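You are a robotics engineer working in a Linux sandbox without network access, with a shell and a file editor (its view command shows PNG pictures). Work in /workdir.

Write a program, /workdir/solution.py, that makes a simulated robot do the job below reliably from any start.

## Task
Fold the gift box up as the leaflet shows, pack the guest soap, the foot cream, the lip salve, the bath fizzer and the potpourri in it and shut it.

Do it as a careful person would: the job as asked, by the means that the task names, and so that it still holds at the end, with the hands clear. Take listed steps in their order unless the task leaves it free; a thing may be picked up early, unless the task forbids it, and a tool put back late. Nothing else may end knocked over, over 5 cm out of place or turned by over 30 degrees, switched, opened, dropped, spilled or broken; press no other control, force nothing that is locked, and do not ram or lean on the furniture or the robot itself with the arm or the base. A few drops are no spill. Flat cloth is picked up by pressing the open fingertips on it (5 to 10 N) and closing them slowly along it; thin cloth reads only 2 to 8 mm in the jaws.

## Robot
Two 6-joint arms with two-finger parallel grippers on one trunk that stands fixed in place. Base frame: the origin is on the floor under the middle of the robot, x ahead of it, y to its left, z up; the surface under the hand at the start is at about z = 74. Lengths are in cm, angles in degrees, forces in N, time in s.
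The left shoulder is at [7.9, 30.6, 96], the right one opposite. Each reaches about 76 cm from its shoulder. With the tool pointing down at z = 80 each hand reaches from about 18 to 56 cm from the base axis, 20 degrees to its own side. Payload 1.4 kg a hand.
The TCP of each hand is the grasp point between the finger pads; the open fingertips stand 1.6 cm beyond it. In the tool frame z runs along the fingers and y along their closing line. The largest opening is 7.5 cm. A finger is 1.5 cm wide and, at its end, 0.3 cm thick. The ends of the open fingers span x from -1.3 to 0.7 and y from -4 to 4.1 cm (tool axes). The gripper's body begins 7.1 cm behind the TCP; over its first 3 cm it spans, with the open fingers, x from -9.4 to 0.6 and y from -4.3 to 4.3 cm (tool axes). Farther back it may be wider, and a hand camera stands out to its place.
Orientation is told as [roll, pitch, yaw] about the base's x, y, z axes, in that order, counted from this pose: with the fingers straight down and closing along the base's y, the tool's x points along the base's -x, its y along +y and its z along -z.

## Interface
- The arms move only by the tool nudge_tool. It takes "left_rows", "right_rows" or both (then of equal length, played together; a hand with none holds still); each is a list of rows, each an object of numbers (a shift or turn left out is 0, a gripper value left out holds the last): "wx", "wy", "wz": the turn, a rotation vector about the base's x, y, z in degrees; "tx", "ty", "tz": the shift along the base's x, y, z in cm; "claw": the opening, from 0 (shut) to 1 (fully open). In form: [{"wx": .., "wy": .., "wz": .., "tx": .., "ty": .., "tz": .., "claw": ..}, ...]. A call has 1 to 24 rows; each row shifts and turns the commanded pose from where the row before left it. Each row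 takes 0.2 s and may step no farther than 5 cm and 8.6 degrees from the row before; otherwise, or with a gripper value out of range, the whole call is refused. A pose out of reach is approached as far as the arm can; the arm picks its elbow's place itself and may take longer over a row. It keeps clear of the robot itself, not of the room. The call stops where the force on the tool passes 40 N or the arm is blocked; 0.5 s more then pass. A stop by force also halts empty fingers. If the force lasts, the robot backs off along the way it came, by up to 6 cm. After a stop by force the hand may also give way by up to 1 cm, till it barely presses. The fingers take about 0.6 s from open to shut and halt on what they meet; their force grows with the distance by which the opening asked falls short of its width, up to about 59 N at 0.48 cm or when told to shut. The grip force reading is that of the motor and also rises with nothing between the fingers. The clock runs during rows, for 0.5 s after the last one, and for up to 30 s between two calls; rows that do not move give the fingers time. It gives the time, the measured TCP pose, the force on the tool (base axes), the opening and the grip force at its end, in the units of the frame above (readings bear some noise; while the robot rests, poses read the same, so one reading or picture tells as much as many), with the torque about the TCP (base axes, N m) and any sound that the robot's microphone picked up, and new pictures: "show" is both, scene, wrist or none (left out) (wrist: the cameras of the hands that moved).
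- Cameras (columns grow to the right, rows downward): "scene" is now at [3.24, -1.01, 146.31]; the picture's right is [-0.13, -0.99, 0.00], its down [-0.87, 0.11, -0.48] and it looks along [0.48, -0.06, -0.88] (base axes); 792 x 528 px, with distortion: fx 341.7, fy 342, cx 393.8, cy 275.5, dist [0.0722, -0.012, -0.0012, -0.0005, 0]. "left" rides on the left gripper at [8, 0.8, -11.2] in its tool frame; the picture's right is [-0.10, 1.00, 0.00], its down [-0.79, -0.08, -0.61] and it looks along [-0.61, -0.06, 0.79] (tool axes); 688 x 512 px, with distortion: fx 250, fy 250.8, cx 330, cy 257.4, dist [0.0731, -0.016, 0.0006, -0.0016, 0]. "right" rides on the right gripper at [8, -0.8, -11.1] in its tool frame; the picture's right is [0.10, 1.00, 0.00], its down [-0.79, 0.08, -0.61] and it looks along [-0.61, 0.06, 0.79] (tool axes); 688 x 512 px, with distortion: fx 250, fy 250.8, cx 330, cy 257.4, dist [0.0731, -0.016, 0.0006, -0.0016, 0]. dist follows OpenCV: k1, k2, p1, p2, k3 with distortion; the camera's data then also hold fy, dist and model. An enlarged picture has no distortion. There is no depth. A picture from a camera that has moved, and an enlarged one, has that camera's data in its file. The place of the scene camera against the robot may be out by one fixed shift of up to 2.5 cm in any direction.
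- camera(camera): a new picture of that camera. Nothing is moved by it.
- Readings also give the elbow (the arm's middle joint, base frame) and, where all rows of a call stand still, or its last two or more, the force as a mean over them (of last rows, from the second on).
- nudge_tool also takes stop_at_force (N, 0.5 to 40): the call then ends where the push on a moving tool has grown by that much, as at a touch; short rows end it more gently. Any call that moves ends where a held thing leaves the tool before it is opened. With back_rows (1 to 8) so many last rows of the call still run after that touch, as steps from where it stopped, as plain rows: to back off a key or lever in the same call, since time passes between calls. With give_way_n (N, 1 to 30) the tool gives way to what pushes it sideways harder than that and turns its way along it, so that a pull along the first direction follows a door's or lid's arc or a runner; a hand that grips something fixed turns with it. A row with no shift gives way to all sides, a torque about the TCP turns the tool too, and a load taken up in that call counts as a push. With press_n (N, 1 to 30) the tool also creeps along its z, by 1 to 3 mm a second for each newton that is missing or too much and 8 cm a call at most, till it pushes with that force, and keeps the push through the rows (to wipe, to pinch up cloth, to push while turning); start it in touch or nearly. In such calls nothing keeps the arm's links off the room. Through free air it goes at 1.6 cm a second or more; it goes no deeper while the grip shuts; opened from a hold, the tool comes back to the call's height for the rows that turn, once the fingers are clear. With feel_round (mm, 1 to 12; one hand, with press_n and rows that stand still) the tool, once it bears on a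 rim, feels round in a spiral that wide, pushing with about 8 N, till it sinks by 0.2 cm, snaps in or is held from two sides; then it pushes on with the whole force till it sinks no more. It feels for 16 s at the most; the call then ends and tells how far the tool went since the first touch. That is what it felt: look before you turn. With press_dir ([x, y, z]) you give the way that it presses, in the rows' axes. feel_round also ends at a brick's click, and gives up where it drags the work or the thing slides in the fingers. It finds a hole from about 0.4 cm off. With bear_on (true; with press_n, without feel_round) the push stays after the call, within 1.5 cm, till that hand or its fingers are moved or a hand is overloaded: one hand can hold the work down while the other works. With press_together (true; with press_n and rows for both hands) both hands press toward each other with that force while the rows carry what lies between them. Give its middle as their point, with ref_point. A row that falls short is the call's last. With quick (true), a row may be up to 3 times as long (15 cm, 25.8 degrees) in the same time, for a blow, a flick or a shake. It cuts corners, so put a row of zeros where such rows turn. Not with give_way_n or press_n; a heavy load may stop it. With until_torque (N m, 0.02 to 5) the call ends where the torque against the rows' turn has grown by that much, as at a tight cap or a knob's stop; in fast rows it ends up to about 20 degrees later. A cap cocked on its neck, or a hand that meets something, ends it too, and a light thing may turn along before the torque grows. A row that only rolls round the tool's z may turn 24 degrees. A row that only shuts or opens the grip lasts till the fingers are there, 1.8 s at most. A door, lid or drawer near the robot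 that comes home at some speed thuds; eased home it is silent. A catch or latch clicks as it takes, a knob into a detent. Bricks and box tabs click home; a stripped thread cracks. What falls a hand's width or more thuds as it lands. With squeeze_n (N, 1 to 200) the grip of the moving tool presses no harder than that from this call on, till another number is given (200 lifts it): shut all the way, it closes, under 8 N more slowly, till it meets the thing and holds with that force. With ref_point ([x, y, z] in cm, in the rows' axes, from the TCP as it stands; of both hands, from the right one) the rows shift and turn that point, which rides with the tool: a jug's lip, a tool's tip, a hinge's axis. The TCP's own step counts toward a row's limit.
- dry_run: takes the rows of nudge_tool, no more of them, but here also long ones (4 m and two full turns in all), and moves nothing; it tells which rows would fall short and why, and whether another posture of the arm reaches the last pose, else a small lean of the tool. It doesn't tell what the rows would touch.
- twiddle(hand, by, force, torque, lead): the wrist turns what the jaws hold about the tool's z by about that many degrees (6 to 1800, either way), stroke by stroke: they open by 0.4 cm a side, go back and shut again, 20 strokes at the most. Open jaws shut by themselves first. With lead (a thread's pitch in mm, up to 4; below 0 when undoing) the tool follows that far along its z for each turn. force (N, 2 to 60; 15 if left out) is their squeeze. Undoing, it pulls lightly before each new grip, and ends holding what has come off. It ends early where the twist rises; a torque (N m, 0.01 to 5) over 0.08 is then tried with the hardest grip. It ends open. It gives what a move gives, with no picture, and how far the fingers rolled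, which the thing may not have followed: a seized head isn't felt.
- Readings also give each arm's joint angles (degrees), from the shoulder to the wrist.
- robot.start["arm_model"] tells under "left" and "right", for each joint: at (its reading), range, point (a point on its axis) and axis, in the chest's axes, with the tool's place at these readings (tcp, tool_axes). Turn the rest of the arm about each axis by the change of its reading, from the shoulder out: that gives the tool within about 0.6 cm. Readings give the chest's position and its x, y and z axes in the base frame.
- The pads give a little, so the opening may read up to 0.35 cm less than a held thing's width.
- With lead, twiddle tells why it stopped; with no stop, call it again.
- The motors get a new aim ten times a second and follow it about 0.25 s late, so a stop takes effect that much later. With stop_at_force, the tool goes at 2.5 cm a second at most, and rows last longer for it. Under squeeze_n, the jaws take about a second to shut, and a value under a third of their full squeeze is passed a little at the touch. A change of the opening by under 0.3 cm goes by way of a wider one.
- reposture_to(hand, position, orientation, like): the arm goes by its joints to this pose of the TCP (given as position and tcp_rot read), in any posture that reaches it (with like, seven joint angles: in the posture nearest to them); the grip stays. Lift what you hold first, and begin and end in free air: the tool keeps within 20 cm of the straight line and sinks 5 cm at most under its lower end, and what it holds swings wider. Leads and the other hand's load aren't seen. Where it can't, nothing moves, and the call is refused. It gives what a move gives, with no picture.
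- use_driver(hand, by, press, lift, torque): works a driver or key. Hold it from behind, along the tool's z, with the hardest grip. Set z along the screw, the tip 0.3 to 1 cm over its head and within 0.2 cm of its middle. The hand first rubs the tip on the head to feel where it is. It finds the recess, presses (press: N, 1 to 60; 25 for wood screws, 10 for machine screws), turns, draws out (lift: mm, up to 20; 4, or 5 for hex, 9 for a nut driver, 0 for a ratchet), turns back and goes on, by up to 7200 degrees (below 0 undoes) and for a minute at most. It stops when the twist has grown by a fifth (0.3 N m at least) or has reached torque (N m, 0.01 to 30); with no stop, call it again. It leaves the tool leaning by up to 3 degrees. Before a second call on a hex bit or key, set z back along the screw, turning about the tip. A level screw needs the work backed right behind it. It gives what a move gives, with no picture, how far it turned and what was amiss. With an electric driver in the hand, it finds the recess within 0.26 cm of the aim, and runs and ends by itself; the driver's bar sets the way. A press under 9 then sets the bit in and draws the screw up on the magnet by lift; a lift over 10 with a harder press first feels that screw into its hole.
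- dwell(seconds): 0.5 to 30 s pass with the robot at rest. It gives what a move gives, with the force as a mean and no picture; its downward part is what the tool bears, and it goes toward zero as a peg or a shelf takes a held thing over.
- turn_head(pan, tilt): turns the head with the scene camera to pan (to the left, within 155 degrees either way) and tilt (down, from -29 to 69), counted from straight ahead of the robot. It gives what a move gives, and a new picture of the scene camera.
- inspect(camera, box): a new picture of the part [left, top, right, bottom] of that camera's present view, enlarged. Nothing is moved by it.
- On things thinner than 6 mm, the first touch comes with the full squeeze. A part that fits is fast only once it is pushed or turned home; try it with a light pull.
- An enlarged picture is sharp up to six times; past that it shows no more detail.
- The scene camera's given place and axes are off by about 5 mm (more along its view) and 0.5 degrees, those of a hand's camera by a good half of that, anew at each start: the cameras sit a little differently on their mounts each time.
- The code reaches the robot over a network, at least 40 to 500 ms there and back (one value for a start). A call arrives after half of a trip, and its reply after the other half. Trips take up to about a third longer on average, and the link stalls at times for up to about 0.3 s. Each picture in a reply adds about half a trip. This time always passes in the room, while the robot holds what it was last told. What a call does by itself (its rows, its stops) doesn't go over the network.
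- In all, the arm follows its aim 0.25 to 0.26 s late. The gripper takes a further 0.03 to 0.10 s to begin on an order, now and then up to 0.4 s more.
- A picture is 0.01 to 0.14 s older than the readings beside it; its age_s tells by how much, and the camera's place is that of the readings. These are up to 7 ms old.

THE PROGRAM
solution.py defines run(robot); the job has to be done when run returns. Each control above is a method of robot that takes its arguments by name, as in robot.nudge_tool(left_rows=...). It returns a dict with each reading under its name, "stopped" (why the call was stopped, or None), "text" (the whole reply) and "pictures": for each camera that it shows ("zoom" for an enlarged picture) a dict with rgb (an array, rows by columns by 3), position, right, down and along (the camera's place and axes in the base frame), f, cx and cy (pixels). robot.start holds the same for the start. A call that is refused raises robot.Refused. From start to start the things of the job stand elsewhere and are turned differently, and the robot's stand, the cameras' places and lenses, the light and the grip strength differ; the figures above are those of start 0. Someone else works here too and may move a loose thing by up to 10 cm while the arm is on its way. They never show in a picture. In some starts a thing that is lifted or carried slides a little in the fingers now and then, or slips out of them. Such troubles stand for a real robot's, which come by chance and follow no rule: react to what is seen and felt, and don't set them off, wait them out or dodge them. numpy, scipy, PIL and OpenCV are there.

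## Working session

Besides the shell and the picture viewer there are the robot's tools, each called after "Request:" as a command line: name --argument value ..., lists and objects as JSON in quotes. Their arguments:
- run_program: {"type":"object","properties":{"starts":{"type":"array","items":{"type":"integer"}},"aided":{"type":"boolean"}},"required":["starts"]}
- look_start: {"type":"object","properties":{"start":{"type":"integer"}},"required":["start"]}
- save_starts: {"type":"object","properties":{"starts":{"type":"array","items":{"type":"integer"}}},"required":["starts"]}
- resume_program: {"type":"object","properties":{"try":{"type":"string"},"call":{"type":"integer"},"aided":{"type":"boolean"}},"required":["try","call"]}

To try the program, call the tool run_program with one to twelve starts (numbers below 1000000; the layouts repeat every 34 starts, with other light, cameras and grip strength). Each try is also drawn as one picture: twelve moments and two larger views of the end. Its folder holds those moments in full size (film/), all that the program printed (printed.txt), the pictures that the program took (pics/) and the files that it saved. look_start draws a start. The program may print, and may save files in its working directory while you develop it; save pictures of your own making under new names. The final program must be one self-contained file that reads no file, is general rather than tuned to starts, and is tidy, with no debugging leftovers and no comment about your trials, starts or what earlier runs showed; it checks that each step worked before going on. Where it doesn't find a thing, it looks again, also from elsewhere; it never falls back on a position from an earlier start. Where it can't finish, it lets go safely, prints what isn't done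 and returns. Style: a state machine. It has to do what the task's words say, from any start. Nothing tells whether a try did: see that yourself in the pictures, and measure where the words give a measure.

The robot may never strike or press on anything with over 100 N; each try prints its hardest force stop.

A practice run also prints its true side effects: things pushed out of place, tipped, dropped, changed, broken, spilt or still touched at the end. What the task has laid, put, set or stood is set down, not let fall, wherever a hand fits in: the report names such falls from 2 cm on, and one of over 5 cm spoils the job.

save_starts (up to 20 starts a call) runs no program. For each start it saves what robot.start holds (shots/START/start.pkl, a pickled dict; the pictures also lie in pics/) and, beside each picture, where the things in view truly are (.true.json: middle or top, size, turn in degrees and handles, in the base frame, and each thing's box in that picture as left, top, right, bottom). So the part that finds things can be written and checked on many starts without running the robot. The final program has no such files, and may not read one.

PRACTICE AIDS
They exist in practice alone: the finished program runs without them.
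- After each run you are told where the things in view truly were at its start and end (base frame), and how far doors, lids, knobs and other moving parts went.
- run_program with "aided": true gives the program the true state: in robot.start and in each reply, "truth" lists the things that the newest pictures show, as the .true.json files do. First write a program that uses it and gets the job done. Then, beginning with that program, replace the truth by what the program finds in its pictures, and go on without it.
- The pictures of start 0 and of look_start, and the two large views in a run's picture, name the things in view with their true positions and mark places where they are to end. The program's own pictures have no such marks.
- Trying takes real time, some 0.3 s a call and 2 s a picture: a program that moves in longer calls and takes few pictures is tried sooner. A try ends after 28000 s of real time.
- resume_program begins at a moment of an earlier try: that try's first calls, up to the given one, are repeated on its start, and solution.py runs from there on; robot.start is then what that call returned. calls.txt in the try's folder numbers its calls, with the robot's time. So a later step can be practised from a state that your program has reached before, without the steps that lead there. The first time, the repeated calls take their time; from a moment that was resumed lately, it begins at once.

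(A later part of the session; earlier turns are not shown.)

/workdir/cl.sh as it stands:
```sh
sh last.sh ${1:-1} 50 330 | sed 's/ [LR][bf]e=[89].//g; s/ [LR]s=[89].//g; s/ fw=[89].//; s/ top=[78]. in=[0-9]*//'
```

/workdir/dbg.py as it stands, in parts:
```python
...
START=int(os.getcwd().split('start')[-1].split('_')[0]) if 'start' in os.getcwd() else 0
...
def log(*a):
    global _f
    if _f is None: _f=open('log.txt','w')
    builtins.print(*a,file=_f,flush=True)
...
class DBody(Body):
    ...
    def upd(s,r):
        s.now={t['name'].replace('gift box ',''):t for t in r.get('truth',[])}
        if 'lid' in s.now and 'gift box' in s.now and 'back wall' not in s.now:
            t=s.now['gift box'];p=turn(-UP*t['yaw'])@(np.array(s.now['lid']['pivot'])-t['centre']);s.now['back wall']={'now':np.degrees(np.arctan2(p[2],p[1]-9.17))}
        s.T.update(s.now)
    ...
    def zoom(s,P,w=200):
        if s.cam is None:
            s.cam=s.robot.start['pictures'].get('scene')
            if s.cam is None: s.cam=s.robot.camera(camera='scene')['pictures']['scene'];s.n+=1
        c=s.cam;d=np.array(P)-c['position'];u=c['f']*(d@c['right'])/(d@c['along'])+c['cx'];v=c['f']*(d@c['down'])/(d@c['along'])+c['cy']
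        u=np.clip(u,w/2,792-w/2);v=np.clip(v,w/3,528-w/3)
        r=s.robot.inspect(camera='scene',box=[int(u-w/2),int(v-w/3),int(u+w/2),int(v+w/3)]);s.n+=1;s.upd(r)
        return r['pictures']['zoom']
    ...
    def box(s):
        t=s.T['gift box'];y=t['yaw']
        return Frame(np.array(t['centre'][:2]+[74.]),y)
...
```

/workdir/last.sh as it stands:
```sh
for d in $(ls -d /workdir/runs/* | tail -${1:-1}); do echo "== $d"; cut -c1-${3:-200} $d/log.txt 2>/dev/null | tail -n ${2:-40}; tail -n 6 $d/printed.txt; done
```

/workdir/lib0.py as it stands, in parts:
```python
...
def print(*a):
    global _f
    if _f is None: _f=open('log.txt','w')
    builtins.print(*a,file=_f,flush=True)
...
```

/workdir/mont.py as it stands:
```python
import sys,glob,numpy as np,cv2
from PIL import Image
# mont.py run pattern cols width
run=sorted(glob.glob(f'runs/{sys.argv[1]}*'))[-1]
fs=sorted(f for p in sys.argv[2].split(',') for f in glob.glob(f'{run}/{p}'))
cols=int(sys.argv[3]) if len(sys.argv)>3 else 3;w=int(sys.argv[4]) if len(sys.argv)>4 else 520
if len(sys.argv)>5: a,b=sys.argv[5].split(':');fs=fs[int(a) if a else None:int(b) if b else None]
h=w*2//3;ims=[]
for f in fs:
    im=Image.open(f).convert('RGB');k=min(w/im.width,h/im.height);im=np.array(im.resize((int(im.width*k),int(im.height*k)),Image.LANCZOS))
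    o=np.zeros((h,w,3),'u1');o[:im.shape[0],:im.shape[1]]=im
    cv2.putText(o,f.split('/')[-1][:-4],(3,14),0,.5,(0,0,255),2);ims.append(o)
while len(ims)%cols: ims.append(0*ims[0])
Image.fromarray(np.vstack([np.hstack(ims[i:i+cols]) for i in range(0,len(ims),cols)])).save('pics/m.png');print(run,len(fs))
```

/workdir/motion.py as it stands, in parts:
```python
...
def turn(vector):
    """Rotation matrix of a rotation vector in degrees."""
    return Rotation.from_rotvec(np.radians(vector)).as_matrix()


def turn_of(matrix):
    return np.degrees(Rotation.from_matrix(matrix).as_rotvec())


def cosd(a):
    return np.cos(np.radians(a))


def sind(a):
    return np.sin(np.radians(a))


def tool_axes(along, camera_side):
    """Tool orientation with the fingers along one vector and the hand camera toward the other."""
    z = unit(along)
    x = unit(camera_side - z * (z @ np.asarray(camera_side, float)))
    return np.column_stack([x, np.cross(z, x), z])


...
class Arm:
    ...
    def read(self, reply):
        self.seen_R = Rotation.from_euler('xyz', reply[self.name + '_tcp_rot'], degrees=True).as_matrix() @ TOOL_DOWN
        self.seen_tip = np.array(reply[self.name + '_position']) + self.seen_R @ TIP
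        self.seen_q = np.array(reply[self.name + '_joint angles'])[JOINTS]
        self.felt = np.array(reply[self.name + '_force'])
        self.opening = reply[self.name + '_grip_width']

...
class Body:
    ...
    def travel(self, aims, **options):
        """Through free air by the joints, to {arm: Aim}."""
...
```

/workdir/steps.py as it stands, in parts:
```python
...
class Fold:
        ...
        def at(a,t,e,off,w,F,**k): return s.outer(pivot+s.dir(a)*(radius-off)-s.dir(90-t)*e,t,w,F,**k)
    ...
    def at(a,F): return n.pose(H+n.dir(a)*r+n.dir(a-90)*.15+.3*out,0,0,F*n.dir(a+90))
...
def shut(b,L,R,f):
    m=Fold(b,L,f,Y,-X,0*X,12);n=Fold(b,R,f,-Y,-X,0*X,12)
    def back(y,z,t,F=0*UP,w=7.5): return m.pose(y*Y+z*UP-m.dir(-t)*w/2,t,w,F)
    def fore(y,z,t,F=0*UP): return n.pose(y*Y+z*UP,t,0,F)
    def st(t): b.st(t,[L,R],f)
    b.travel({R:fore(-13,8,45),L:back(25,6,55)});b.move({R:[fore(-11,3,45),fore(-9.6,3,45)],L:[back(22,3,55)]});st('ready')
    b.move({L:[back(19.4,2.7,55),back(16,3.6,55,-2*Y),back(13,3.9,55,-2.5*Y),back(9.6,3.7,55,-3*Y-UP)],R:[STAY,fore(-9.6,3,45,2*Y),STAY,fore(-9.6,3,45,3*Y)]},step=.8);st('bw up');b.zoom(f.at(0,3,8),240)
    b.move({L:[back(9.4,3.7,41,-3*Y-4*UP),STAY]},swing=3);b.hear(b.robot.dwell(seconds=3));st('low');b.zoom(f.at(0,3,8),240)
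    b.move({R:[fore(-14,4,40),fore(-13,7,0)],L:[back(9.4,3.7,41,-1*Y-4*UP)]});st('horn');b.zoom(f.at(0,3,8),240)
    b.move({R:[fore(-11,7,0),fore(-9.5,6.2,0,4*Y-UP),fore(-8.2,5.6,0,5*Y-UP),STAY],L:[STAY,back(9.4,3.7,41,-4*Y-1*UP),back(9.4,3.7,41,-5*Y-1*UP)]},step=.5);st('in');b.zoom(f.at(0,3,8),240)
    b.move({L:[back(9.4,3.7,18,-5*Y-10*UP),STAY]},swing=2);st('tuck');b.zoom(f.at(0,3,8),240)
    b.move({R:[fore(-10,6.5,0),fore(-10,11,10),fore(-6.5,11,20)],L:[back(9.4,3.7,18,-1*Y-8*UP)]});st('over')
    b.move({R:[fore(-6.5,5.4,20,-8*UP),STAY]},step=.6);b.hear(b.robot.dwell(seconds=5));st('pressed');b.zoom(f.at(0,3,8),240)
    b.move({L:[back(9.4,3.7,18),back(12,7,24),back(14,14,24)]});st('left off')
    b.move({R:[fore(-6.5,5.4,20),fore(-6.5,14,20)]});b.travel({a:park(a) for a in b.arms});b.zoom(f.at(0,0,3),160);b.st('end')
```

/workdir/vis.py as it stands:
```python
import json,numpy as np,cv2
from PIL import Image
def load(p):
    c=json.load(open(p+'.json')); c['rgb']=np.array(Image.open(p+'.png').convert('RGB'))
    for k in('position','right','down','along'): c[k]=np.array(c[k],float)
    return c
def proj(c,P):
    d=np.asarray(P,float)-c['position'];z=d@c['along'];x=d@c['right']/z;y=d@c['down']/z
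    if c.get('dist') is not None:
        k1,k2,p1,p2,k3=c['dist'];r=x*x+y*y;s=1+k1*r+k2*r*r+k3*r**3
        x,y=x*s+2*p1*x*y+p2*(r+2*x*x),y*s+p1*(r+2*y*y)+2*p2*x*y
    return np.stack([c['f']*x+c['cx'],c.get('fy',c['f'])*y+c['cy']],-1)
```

View /workdir/pics/m.png

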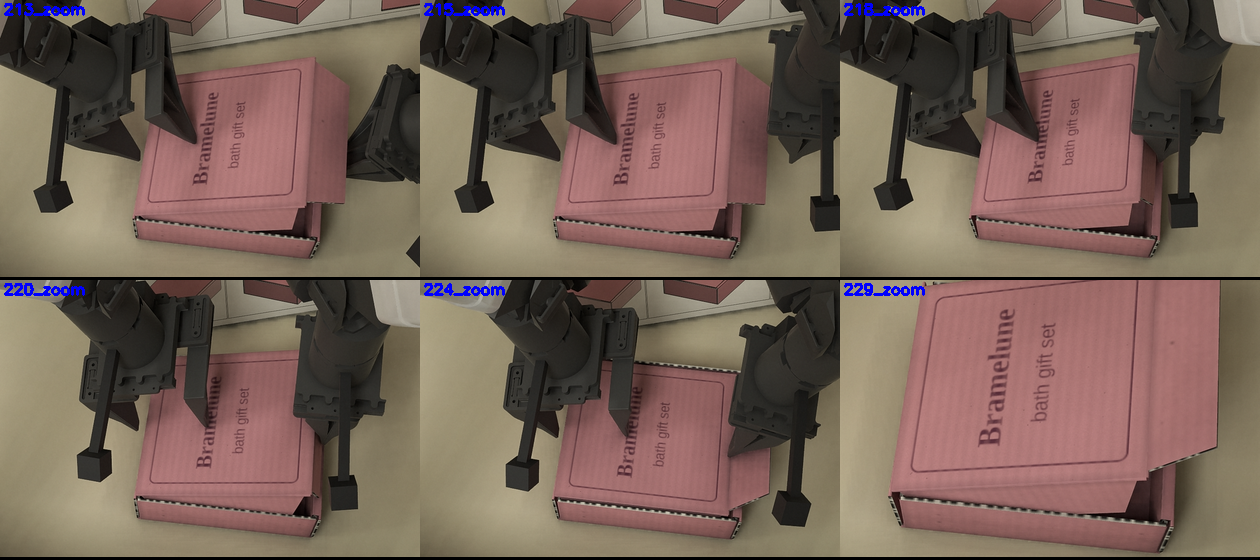

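```bash
cd /workdir; python3 - <<'E'
s=open('steps.py').read()
s=s.replace("fore(-9.5,6.2,0,4*Y-UP),fore(-8.2,5.6,0,5*Y-UP),STAY],L:[STAY,back(9.4,3.7,41,-4*Y-1*UP),back(9.4,3.7,41,-5*Y-1*UP)]","fore(-9.5,6.2,0,4*Y-UP),fore(-6.3,5.7,10,6*Y-UP),STAY],L:[STAY,back(9.4,3.7,41,-4*Y-1*UP),back(9.4,3.7,41,-6*Y-1*UP)]")
s=s.replace("[fore(-10,6.5,0),fore(-10,11,10)","[fore(-10,6.5,10),fore(-10,11,10)")
open('steps.py','w').write(s)
E
```

```text
(no output)
```

Request:
resume_program --try "043_start35" --call 158 --aided true

```text
start 35: the program ran to its end; ended at 463 s after 23 calls; force stops 0; side effects: none; picture: runs/046_start35/film.png
truly, at the start (base frame, cm): gift box middle [37.3, 1.4, 74.1], turned 5.0 degrees; guest soap middle [28.0, -28.6, 75.0], turned 35.0 degrees; gift box inside top [37.3, 1.6, 74.3], turned 5.0 degrees; foot cream middle [46.4, -26.6, 75.0], turned -51.0 degrees; lip salve middle [44.1, -41.9, 74.8], turned 8.0 degrees; bath fizzer middle [41.1, 45.9, 75.0], turned -169.0 degrees; potpourri middle [58.6, 37.3, 75.0], turned 101.0 degrees; gift box lid flap middle [34.3, 35.0, 74.1], turned to 0.0 degrees (shut 90.0, open 0.0); gift box lid middle [35.3, 24.3, 74.1], turned to 0.0 degrees (shut 90.0, open 0.0); gift box right lid wing middle [45.4, 25.5, 74.1], turned to 0.0 degrees (shut 90.0, open 0.0); gift box left lid wing middle [25.1, 23.7, 74.1], turned to 0.0 degrees (shut 90.0, open 0.0); gift box inner wall middle [38.8, -15.9, 74.1], turned to 0.0 degrees (shut 90.0, open 0.0); gift box back wall middle [36.2, 13.1, 74.1], turned to -0.0 degrees (shut 90.0, open 0.0); gift box left front ear middle [27.1, -11.2, 74.1], turned to -0.0 degrees (shut 90.0, open 0.0); gift box right back ear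 middle [47.4, 14.1, 74.1], turned to 0.0 degrees (shut 90.0, open 0.0); gift box wall top middle [38.5, -13.1, 74.1], turned to -0.0 degrees (shut 90.0, open 0.0)
truly, at the end (base frame, cm): gift box middle [38.1, 1.5, 74.1], turned 0.0 degrees; guest soap middle [28.0, -28.6, 75.0], turned 35.0 degrees; foot cream middle [46.4, -26.6, 75.0], turned -51.0 degrees; lip salve middle [44.1, -41.9, 74.8], turned 8.0 degrees; bath fizzer middle [41.1, 45.9, 75.0], turned -169.0 degrees; potpourri middle [58.6, 37.3, 75.0], turned 101.0 degrees; gift box left back ear middle [32.4, 10.4, 76.7], turned to 89.5 degrees (shut 90.0, open 0.0); gift box back wall middle [38.2, 10.8, 76.7], turned to 87.6 degrees (shut 90.0, open 0.0); gift box wall top middle [38.1, -7.3, 79.3], turned to 80.1 degrees (shut 90.0, open 0.0); gift box left front ear middle [32.3, -7.3, 76.7], turned to 89.6 degrees (shut 90.0, open 0.0); gift box front wall middle [38.1, -7.6, 76.7], turned to 89.5 degrees (shut 90.0, open 0.0); gift box right back ear middle [44.0, 10.3, 76.7], turned to 89.5 degrees (shut 90.0, open 0.0); gift box inner wall middle [38.1, -6.9, 76.9], turned to 99.0 degrees (shut 90.0, open 0.0); gift box lid flap middle [38.1, -6.5, 76.5], turned to 85.1 degrees (shut 90.0, open 0.0); gift box right front ear middle [43.8, -7.3, 76.7], turned to 89.6 degrees (shut 90.0, open 0.0); gift box left lid wing middle [29.8, 2.0, 76.9], turned to 88.0 degrees (shut 90.0, open 0.0)
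truly, parts that move: gift box lid flap turns from 90 (shut) to 0 (open) degrees: 0 at the start, 0 to 98.6 on the way, 85.1 at the end; gift box lid turns from 90 (shut) to 0 (open) degrees: 0 at the start, 0 to 94.6 on the way, 94.5 at the end; gift box right lid wing turns from 90 (shut) to 0 (open) degrees: 0 at the start, 0 to 83.7 on the way, 83.7 at the end; gift box left lid wing turns from 90 (shut) to 0 (open) degrees: 0 at the start, 0 to 88 on the way, 88 at the end; gift box inner wall turns from 90 (shut) to 0 (open) degrees: 0 at the start, 0 to 99.6 on the way, 99 at the end; gift box back wall turns from 90 (shut) to 0 (open) degrees: -0 at the start, -0 to 90.5 on the way, 87.6 at the end; gift box left front ear turns from 90 (shut) to 0 (open) degrees: -0 at the start, -0 to 89.6 on the way, 89.6 at the end; gift box right back ear turns from 90 (shut) to 0 (open) degrees: 0 at the start, 0 to 90 on the way, 89.5 at the end
```

```bash
cd /workdir; sh cl.sh | tail -n 6; python3 mont.py 046 'pics/*zoom.png' 3 420 -3:
```

```text
[12] in l:[-0.1 6.3 6.6] e[-0.1 -0.4 0.3] r[-1 -1 0] F[-1 7 1] w7.50 g2 r:[0.1 -6.7 6.3] e[0.1 -0.4 0.4] r[-1 -1 0] F[3 -6 3] w0.00 g40 box[38.5, 1.4, 74.3]1 t1 bw=85 lid=71 flap=99
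[14] tuck l:[-0.1 5.7 5.8] e[-0.1 -0.2 0.8] r[-2 1 1] F[0 8 14] w7.42 g0 r:[-0.1 -7.2 5.8] e[-0.1 -0.8 -0.1] r[-2 0 -1] F[-3 -9 -1] w0.00 g40 box[38.5, 1.4, 74.1]0 bw=87 lid=84 flap=95
[16] over l:[-0.4 5.8 4.7] e[-0.4 -0.1 -0.4] r[0 1 0] F[-1 2 7] w7.47 g0 r:[0.2 -6.6 11.7] e[0.2 -0. 0.5] r[0 -1 -1] F[4 1 0] w0.00 g40 box[38.0, 1.4, 74.1]0 bw=88 lid=94 Lw=88 flap=85
[18] pressed l:[-0.4 5.8 4.6] e[-0.4 -0.1 -0.4] r[0 1 0] F[0 2 7] w7.45 g0 r:[-1.2 -7.4 5.1] e[-1.2 -0.8 -0.5] r[-2 2 -1] F[1 0 10] w0.00 g40 box[38.0, 1.4, 74.1]0 bw=88 lid=95 flap=85
[20] left off l:[-0.2 10.5 15.7] e[-0.2 -0.2 -0. ] r[0 0 0] F[1 -1 -2] w7.45 g0 r:[-1.2 -7.4 5.1] e[-1.2 -0.8 -0.5] r[-2 2 -1] F[0 -1 10] w0.00 g40 box[38.0, 1.4, 74.1]0 bw=87 lid=95 Lw=88 flap=85
[23] end box[38.1, 1.5, 74.1]0 bw=88 flap=85
runs/046_start35 3
```

View /workdir/pics/m.png

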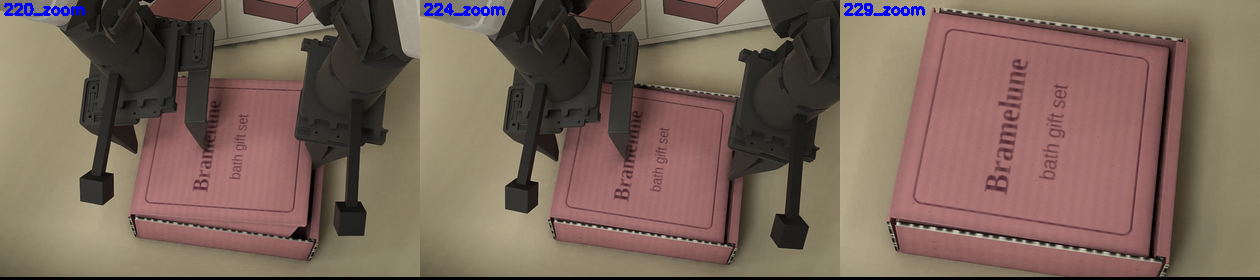

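```bash
cd /workdir
python3 - <<'E'
import pickle,json,glob,numpy as np
from vis import *
np.set_printoptions(suppress=True,precision=2,linewidth=200)
st=pickle.load(open('shots/1/start.pkl','rb'));print(st.keys());print({k:(v if k!='rgb' else v.shape) for k,v in st['pictures']['scene'].items()})
print(glob.glob('shots/1/pics/*'))
T=json.load(open(glob.glob('shots/1/pics/*scene.true.json')[0]));print(type(T)); print(json.dumps(T)[:900])
for n in range(20):
    c=pickle.load(open(f'shots/{n}/start.pkl','rb'));h=c['head pan, tilt'];c=c['pictures']['scene']
    T=json.load(open(glob.glob(f'shots/{n}/pics/*scene.true.json')[0]));T=T if isinstance(T,list) else T['things']
    T={t['name']:t for t in T}
    for k in('position','right','down','along'): c[k]=np.array(c[k],float)
    def col(P):
        u,v=proj(c,P).astype(int);return np.median(c['rgb'][v-2:v+3,u-2:u+3].reshape(-1,3),0).astype(int)
    b=np.array(T['gift box']['centre']);a=np.radians(T['gift box']['yaw'])
    print(n,h,b,T['gift box']['yaw'],col(b),col(b+22*np.array([np.sin(a),-np.cos(a),0])),*[col(np.array(T[k]['centre'])+[0,0,.8]) if k in T else None for k in('guest soap','foot cream','lip salve','bath fizzer','potpourri')])
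E
```

```text
dict_keys(['stopped', 'text', 'time', 'left_position', 'left_tcp_rot', 'left_force', 'left_ft_torque', 'left_grip_width', 'left_grasp_force', 'left_joint angles', 'left_elbow', 'right_position', 'right_tcp_rot', 'right_force', 'right_ft_torque', 'right_grip_width', 'right_grasp_force', 'right_joint angles', 'right_elbow', 'chest position', 'chest axes', 'head pan, tilt', 'pictures', 'arm_model'])
{'position': array([  1.97,   0.9 , 145.36]), 'right': array([ 0.14, -0.99,  0.  ]), 'down': array([-0.92, -0.13, -0.36]), 'along': array([ 0.36,  0.05, -0.93]), 'f': 336.4, 'cx': 393.8, 'cy': 275.5, 'fy': 336.7, 'dist': array([ 0.07, -0.01, -0.  , -0.  ,  0.  ]), 'model': 'radial', 'age_s': 0.037, 'rgb': (528, 792, 3)}
['shots/1/pics/000_scene.png', 'shots/1/pics/000_left.json', 'shots/1/pics/000_left.png', 'shots/1/pics/000_scene.json', 'shots/1/pics/000_scene.true.json', 'shots/1/pics/000_right.true.json', 'shots/1/pics/000_right.png', 'shots/1/pics/000_left.true.json', 'shots/1/pics/000_right.json']
<class 'dict'>
{"time_s": 0.0, "things": [{"name": "gift box", "centre": [37.3, 1.4, 74.1], "size": [17.3, 18.3, 0.3], "yaw": 5.0, "tilt": 0, "foot_top_z": [74.0, 74.3], "box": [364, 207, 447, 280]}, {"name": "guest soap", "centre": [28.0, -28.6, 75.0], "size": [5.8, 4.0, 2.0], "yaw": 35.0, "tilt": 0, "foot_top_z": [74.0, 76.0], "box": [525, 280, 560, 313]}, {"name": "gift box inside", "top": [37.3, 1.6, 74.3], "size": [14.6, 14.6], "yaw": 5.0}, {"name": "foot cream", "centre": [46.4, -26.6, 75.0], "size": [7.8, 3.0, 2.0], "yaw": -51.0, "tilt": 0, "foot_top_z": [74.0, 76.0], "box": [513, 205, 551, 235]}, {"name": "lip salve", "centre": [44.1, -41.9, 74.8], "size": [4.2, 4.2, 1.7], "yaw": 8.0, "tilt": 0, "foot_top_z": [74.0, 75.7], "box": [589, 226, 613, 246]}, {"name":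 "bath fizzer", "centre": [41.1, 45.9, 75.0], "size": [4.8, 4.8, 2.0], "yaw": -169.0, "tilt": 0, "foot_top_z": [74.0, 76.0], "box": [207
0 [-7.3, 61.2] [ 42.8 -14.4  74.1] -22.0 [165 122 129] [162 159 140] [ 92 132  89] [43 45 41] [130 104  97] [ 85 126 168] [155 131 194]
1 [7.8, 68.8] [37.3  1.4 74.1] 5.0 [251 174 172] [219 194 157] [129 169 110] [236 194  79] [202  80  68] [ 75  96 118] [129  96 137]
2 [5.4, 60.5] [45.3 -1.1 74.1] 28.0 [190 138 140] [175 164 138] [67 82 59] [167 143  48] [52 50 49] [ 84 126 169] [147 113 176]
3 [-12.1, 55.7] [ 43.6 -15.7  74.1] -17.0 [197 143 143] [187 175 147] [ 91 127  80] [58 52 48] [137 112  91] [ 85 133 174] [145 111 170]
4 [-15.4, 61.3] [50.1 -7.8 74.1] -24.0 [183 129 126] [197 185 151] [ 99 135  82] [89 78 51] [178  74  65] [110 162 203] [150 120 161]
5 [-3.7, 62.6] [35.4  1.1 74.1] -1.0 [254 225 221] [255 246 199] [176 226 144] [245 205  76] [226 154 124] [162 219 251] [251 189 253]
6 [-0.3, 55.8] [50.7 -0.3 74.1] 16.0 [200 146 150] [55 53 51] [45 44 43] [198 173  68] [145  55  48] [ 87 136 183] [153 119 184]
7 [-2.4, 57.6] [36.7 12.2 74.1] -160.0 [223 154 153] [192 168 141] [103 138  86] [180 144  46] [165  96  87] [ 66  84 102] [75 50 72]
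8 [-15.3, 56.9] [ 36.1 -15.5  74.1] 2.0 [156 105 103] [151 136 109] [ 79 105  66] [160 131  51] [125  91  76] [ 59  84 110] [109  80 123]
9 [2.3, 61.4] [42.5 -7.5 74.1] -1.0 [186 126 123] [182 162 133] [111 145  92] [212 176  66] [167  48  41] [102 149 194] [149 107 162]
10 [-7.8, 56.2] [ 46.1 -20.1  74.1] 5.0 [216 157 162] [67 67 65] [121 165 114] [189 163  64] [62 63 61] [103 149 191] [149 114 175]
11 [-8.7, 58.3] [ 43.1 -12.8  74.1] 44.0 [153 105 105] [145 133 108] [75 99 65] [33 31 29] [135  46  39] [54 52 49] [163 157 149]
12 [8.6, 59.2] [44.3  6.7 74.1] -29.0 [193 141 147] [157 150 128] [52 52 52] [140 119  47] [145  72  66] [ 66 101 140] [ 93  71 114]
13 [-7.2, 59.4] [ 45.1 -10.2  74.1] -25.0 [182 133 131] [186 176 146] [ 98 137  88] [167 144  56] [134  90  80] [ 96 148 192] [128  97 150]
14 [-10.1, 50.9] [46.8 -8.5 74.1] 23.0 [179 124 128] [44 41 40] [64 86 54] [176 146  58] [129 108  92] [ 64  93 127] [111  81 128]
15 [-2.1, 57.2] [50.9 -7.2 74.1] 8.0 [201 156 156] [171 171 140] [110 160 105] [43 45 42] [131  73  64] [117 173 214] [142 123 170]
16 [10.5, 64.4] [45.   3.  74.1] 34.0 [207 140 132] [185 161 126] [106 135  82] [127 102  42] [120  99  76] [ 77 102 127] [47 41 35]
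17 [19.7, 63.2] [40.6 -6.1 74.1] 21.0 [222 157 156] [199 181 148] [123 161 102] [184 158  93] [168 124 102] [60 54 48] [152 113 171]
18 [2.1, 60.9] [39.6 -1.7 74.1] -13.0 [214 160 165] [189 183 156] [49 49 48] [168 148  53] [148  59  52] [ 64  91 115] [156 124 190]
19 [3.3, 54.2] [ 47.6 -13.7  74.1] 3.0 [169 119 118] [165 151 125] [42 40 37] [157 133  48] [43 42 39] [ 87 130 168] [114  86 132]
```

```bash
cd /workdir; cat > solution.py <<'E'
import sys; sys.path.insert(0,'/workdir')
from steps import *
import pickle
def run(robot):
    b=DBody(robot);L,R=b.left,b.right;out={}
    b.travel({a:Aim([21,45*a.side,100],turn(UP*45*a.side)@TOOL_DOWN) for a in b.arms});b.st('park',b.arms)
    out['scene']=r=robot.turn_head(pan=0,tilt=60);b.upd(r);b.cam=r['pictures']['scene']
    out['zoom']=b.zoom(b.box().at(0,8,0),360)
    if START==1:
        for y in (0,-8,-16,-24):
          for tilt in (0,20,35):
            res=[]
            for x in (24,21,18,15):
                Q=tool_axes([sind(tilt),sind(22),-cosd(tilt)],-Y);p=np.array([x,y,74])-Q@TIP-R.command[0];w=turn_of(Q@R.command[1].T)
                rows=[dict(tx=10,ty=15),dict(tx=p[0]-10,ty=p[1]-15,tz=p[2],wx=w[0],wy=w[1],wz=w[2])]
                t=robot.dry_run(right_rows=rows)['text'];res.append('B' if 'body' in t else '.')
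                if x==18 and y==0: log(t[:400])
            log(y,tilt,res)
    pickle.dump(out,open('out.pkl','wb'))
E
```

```text
(no output)
```

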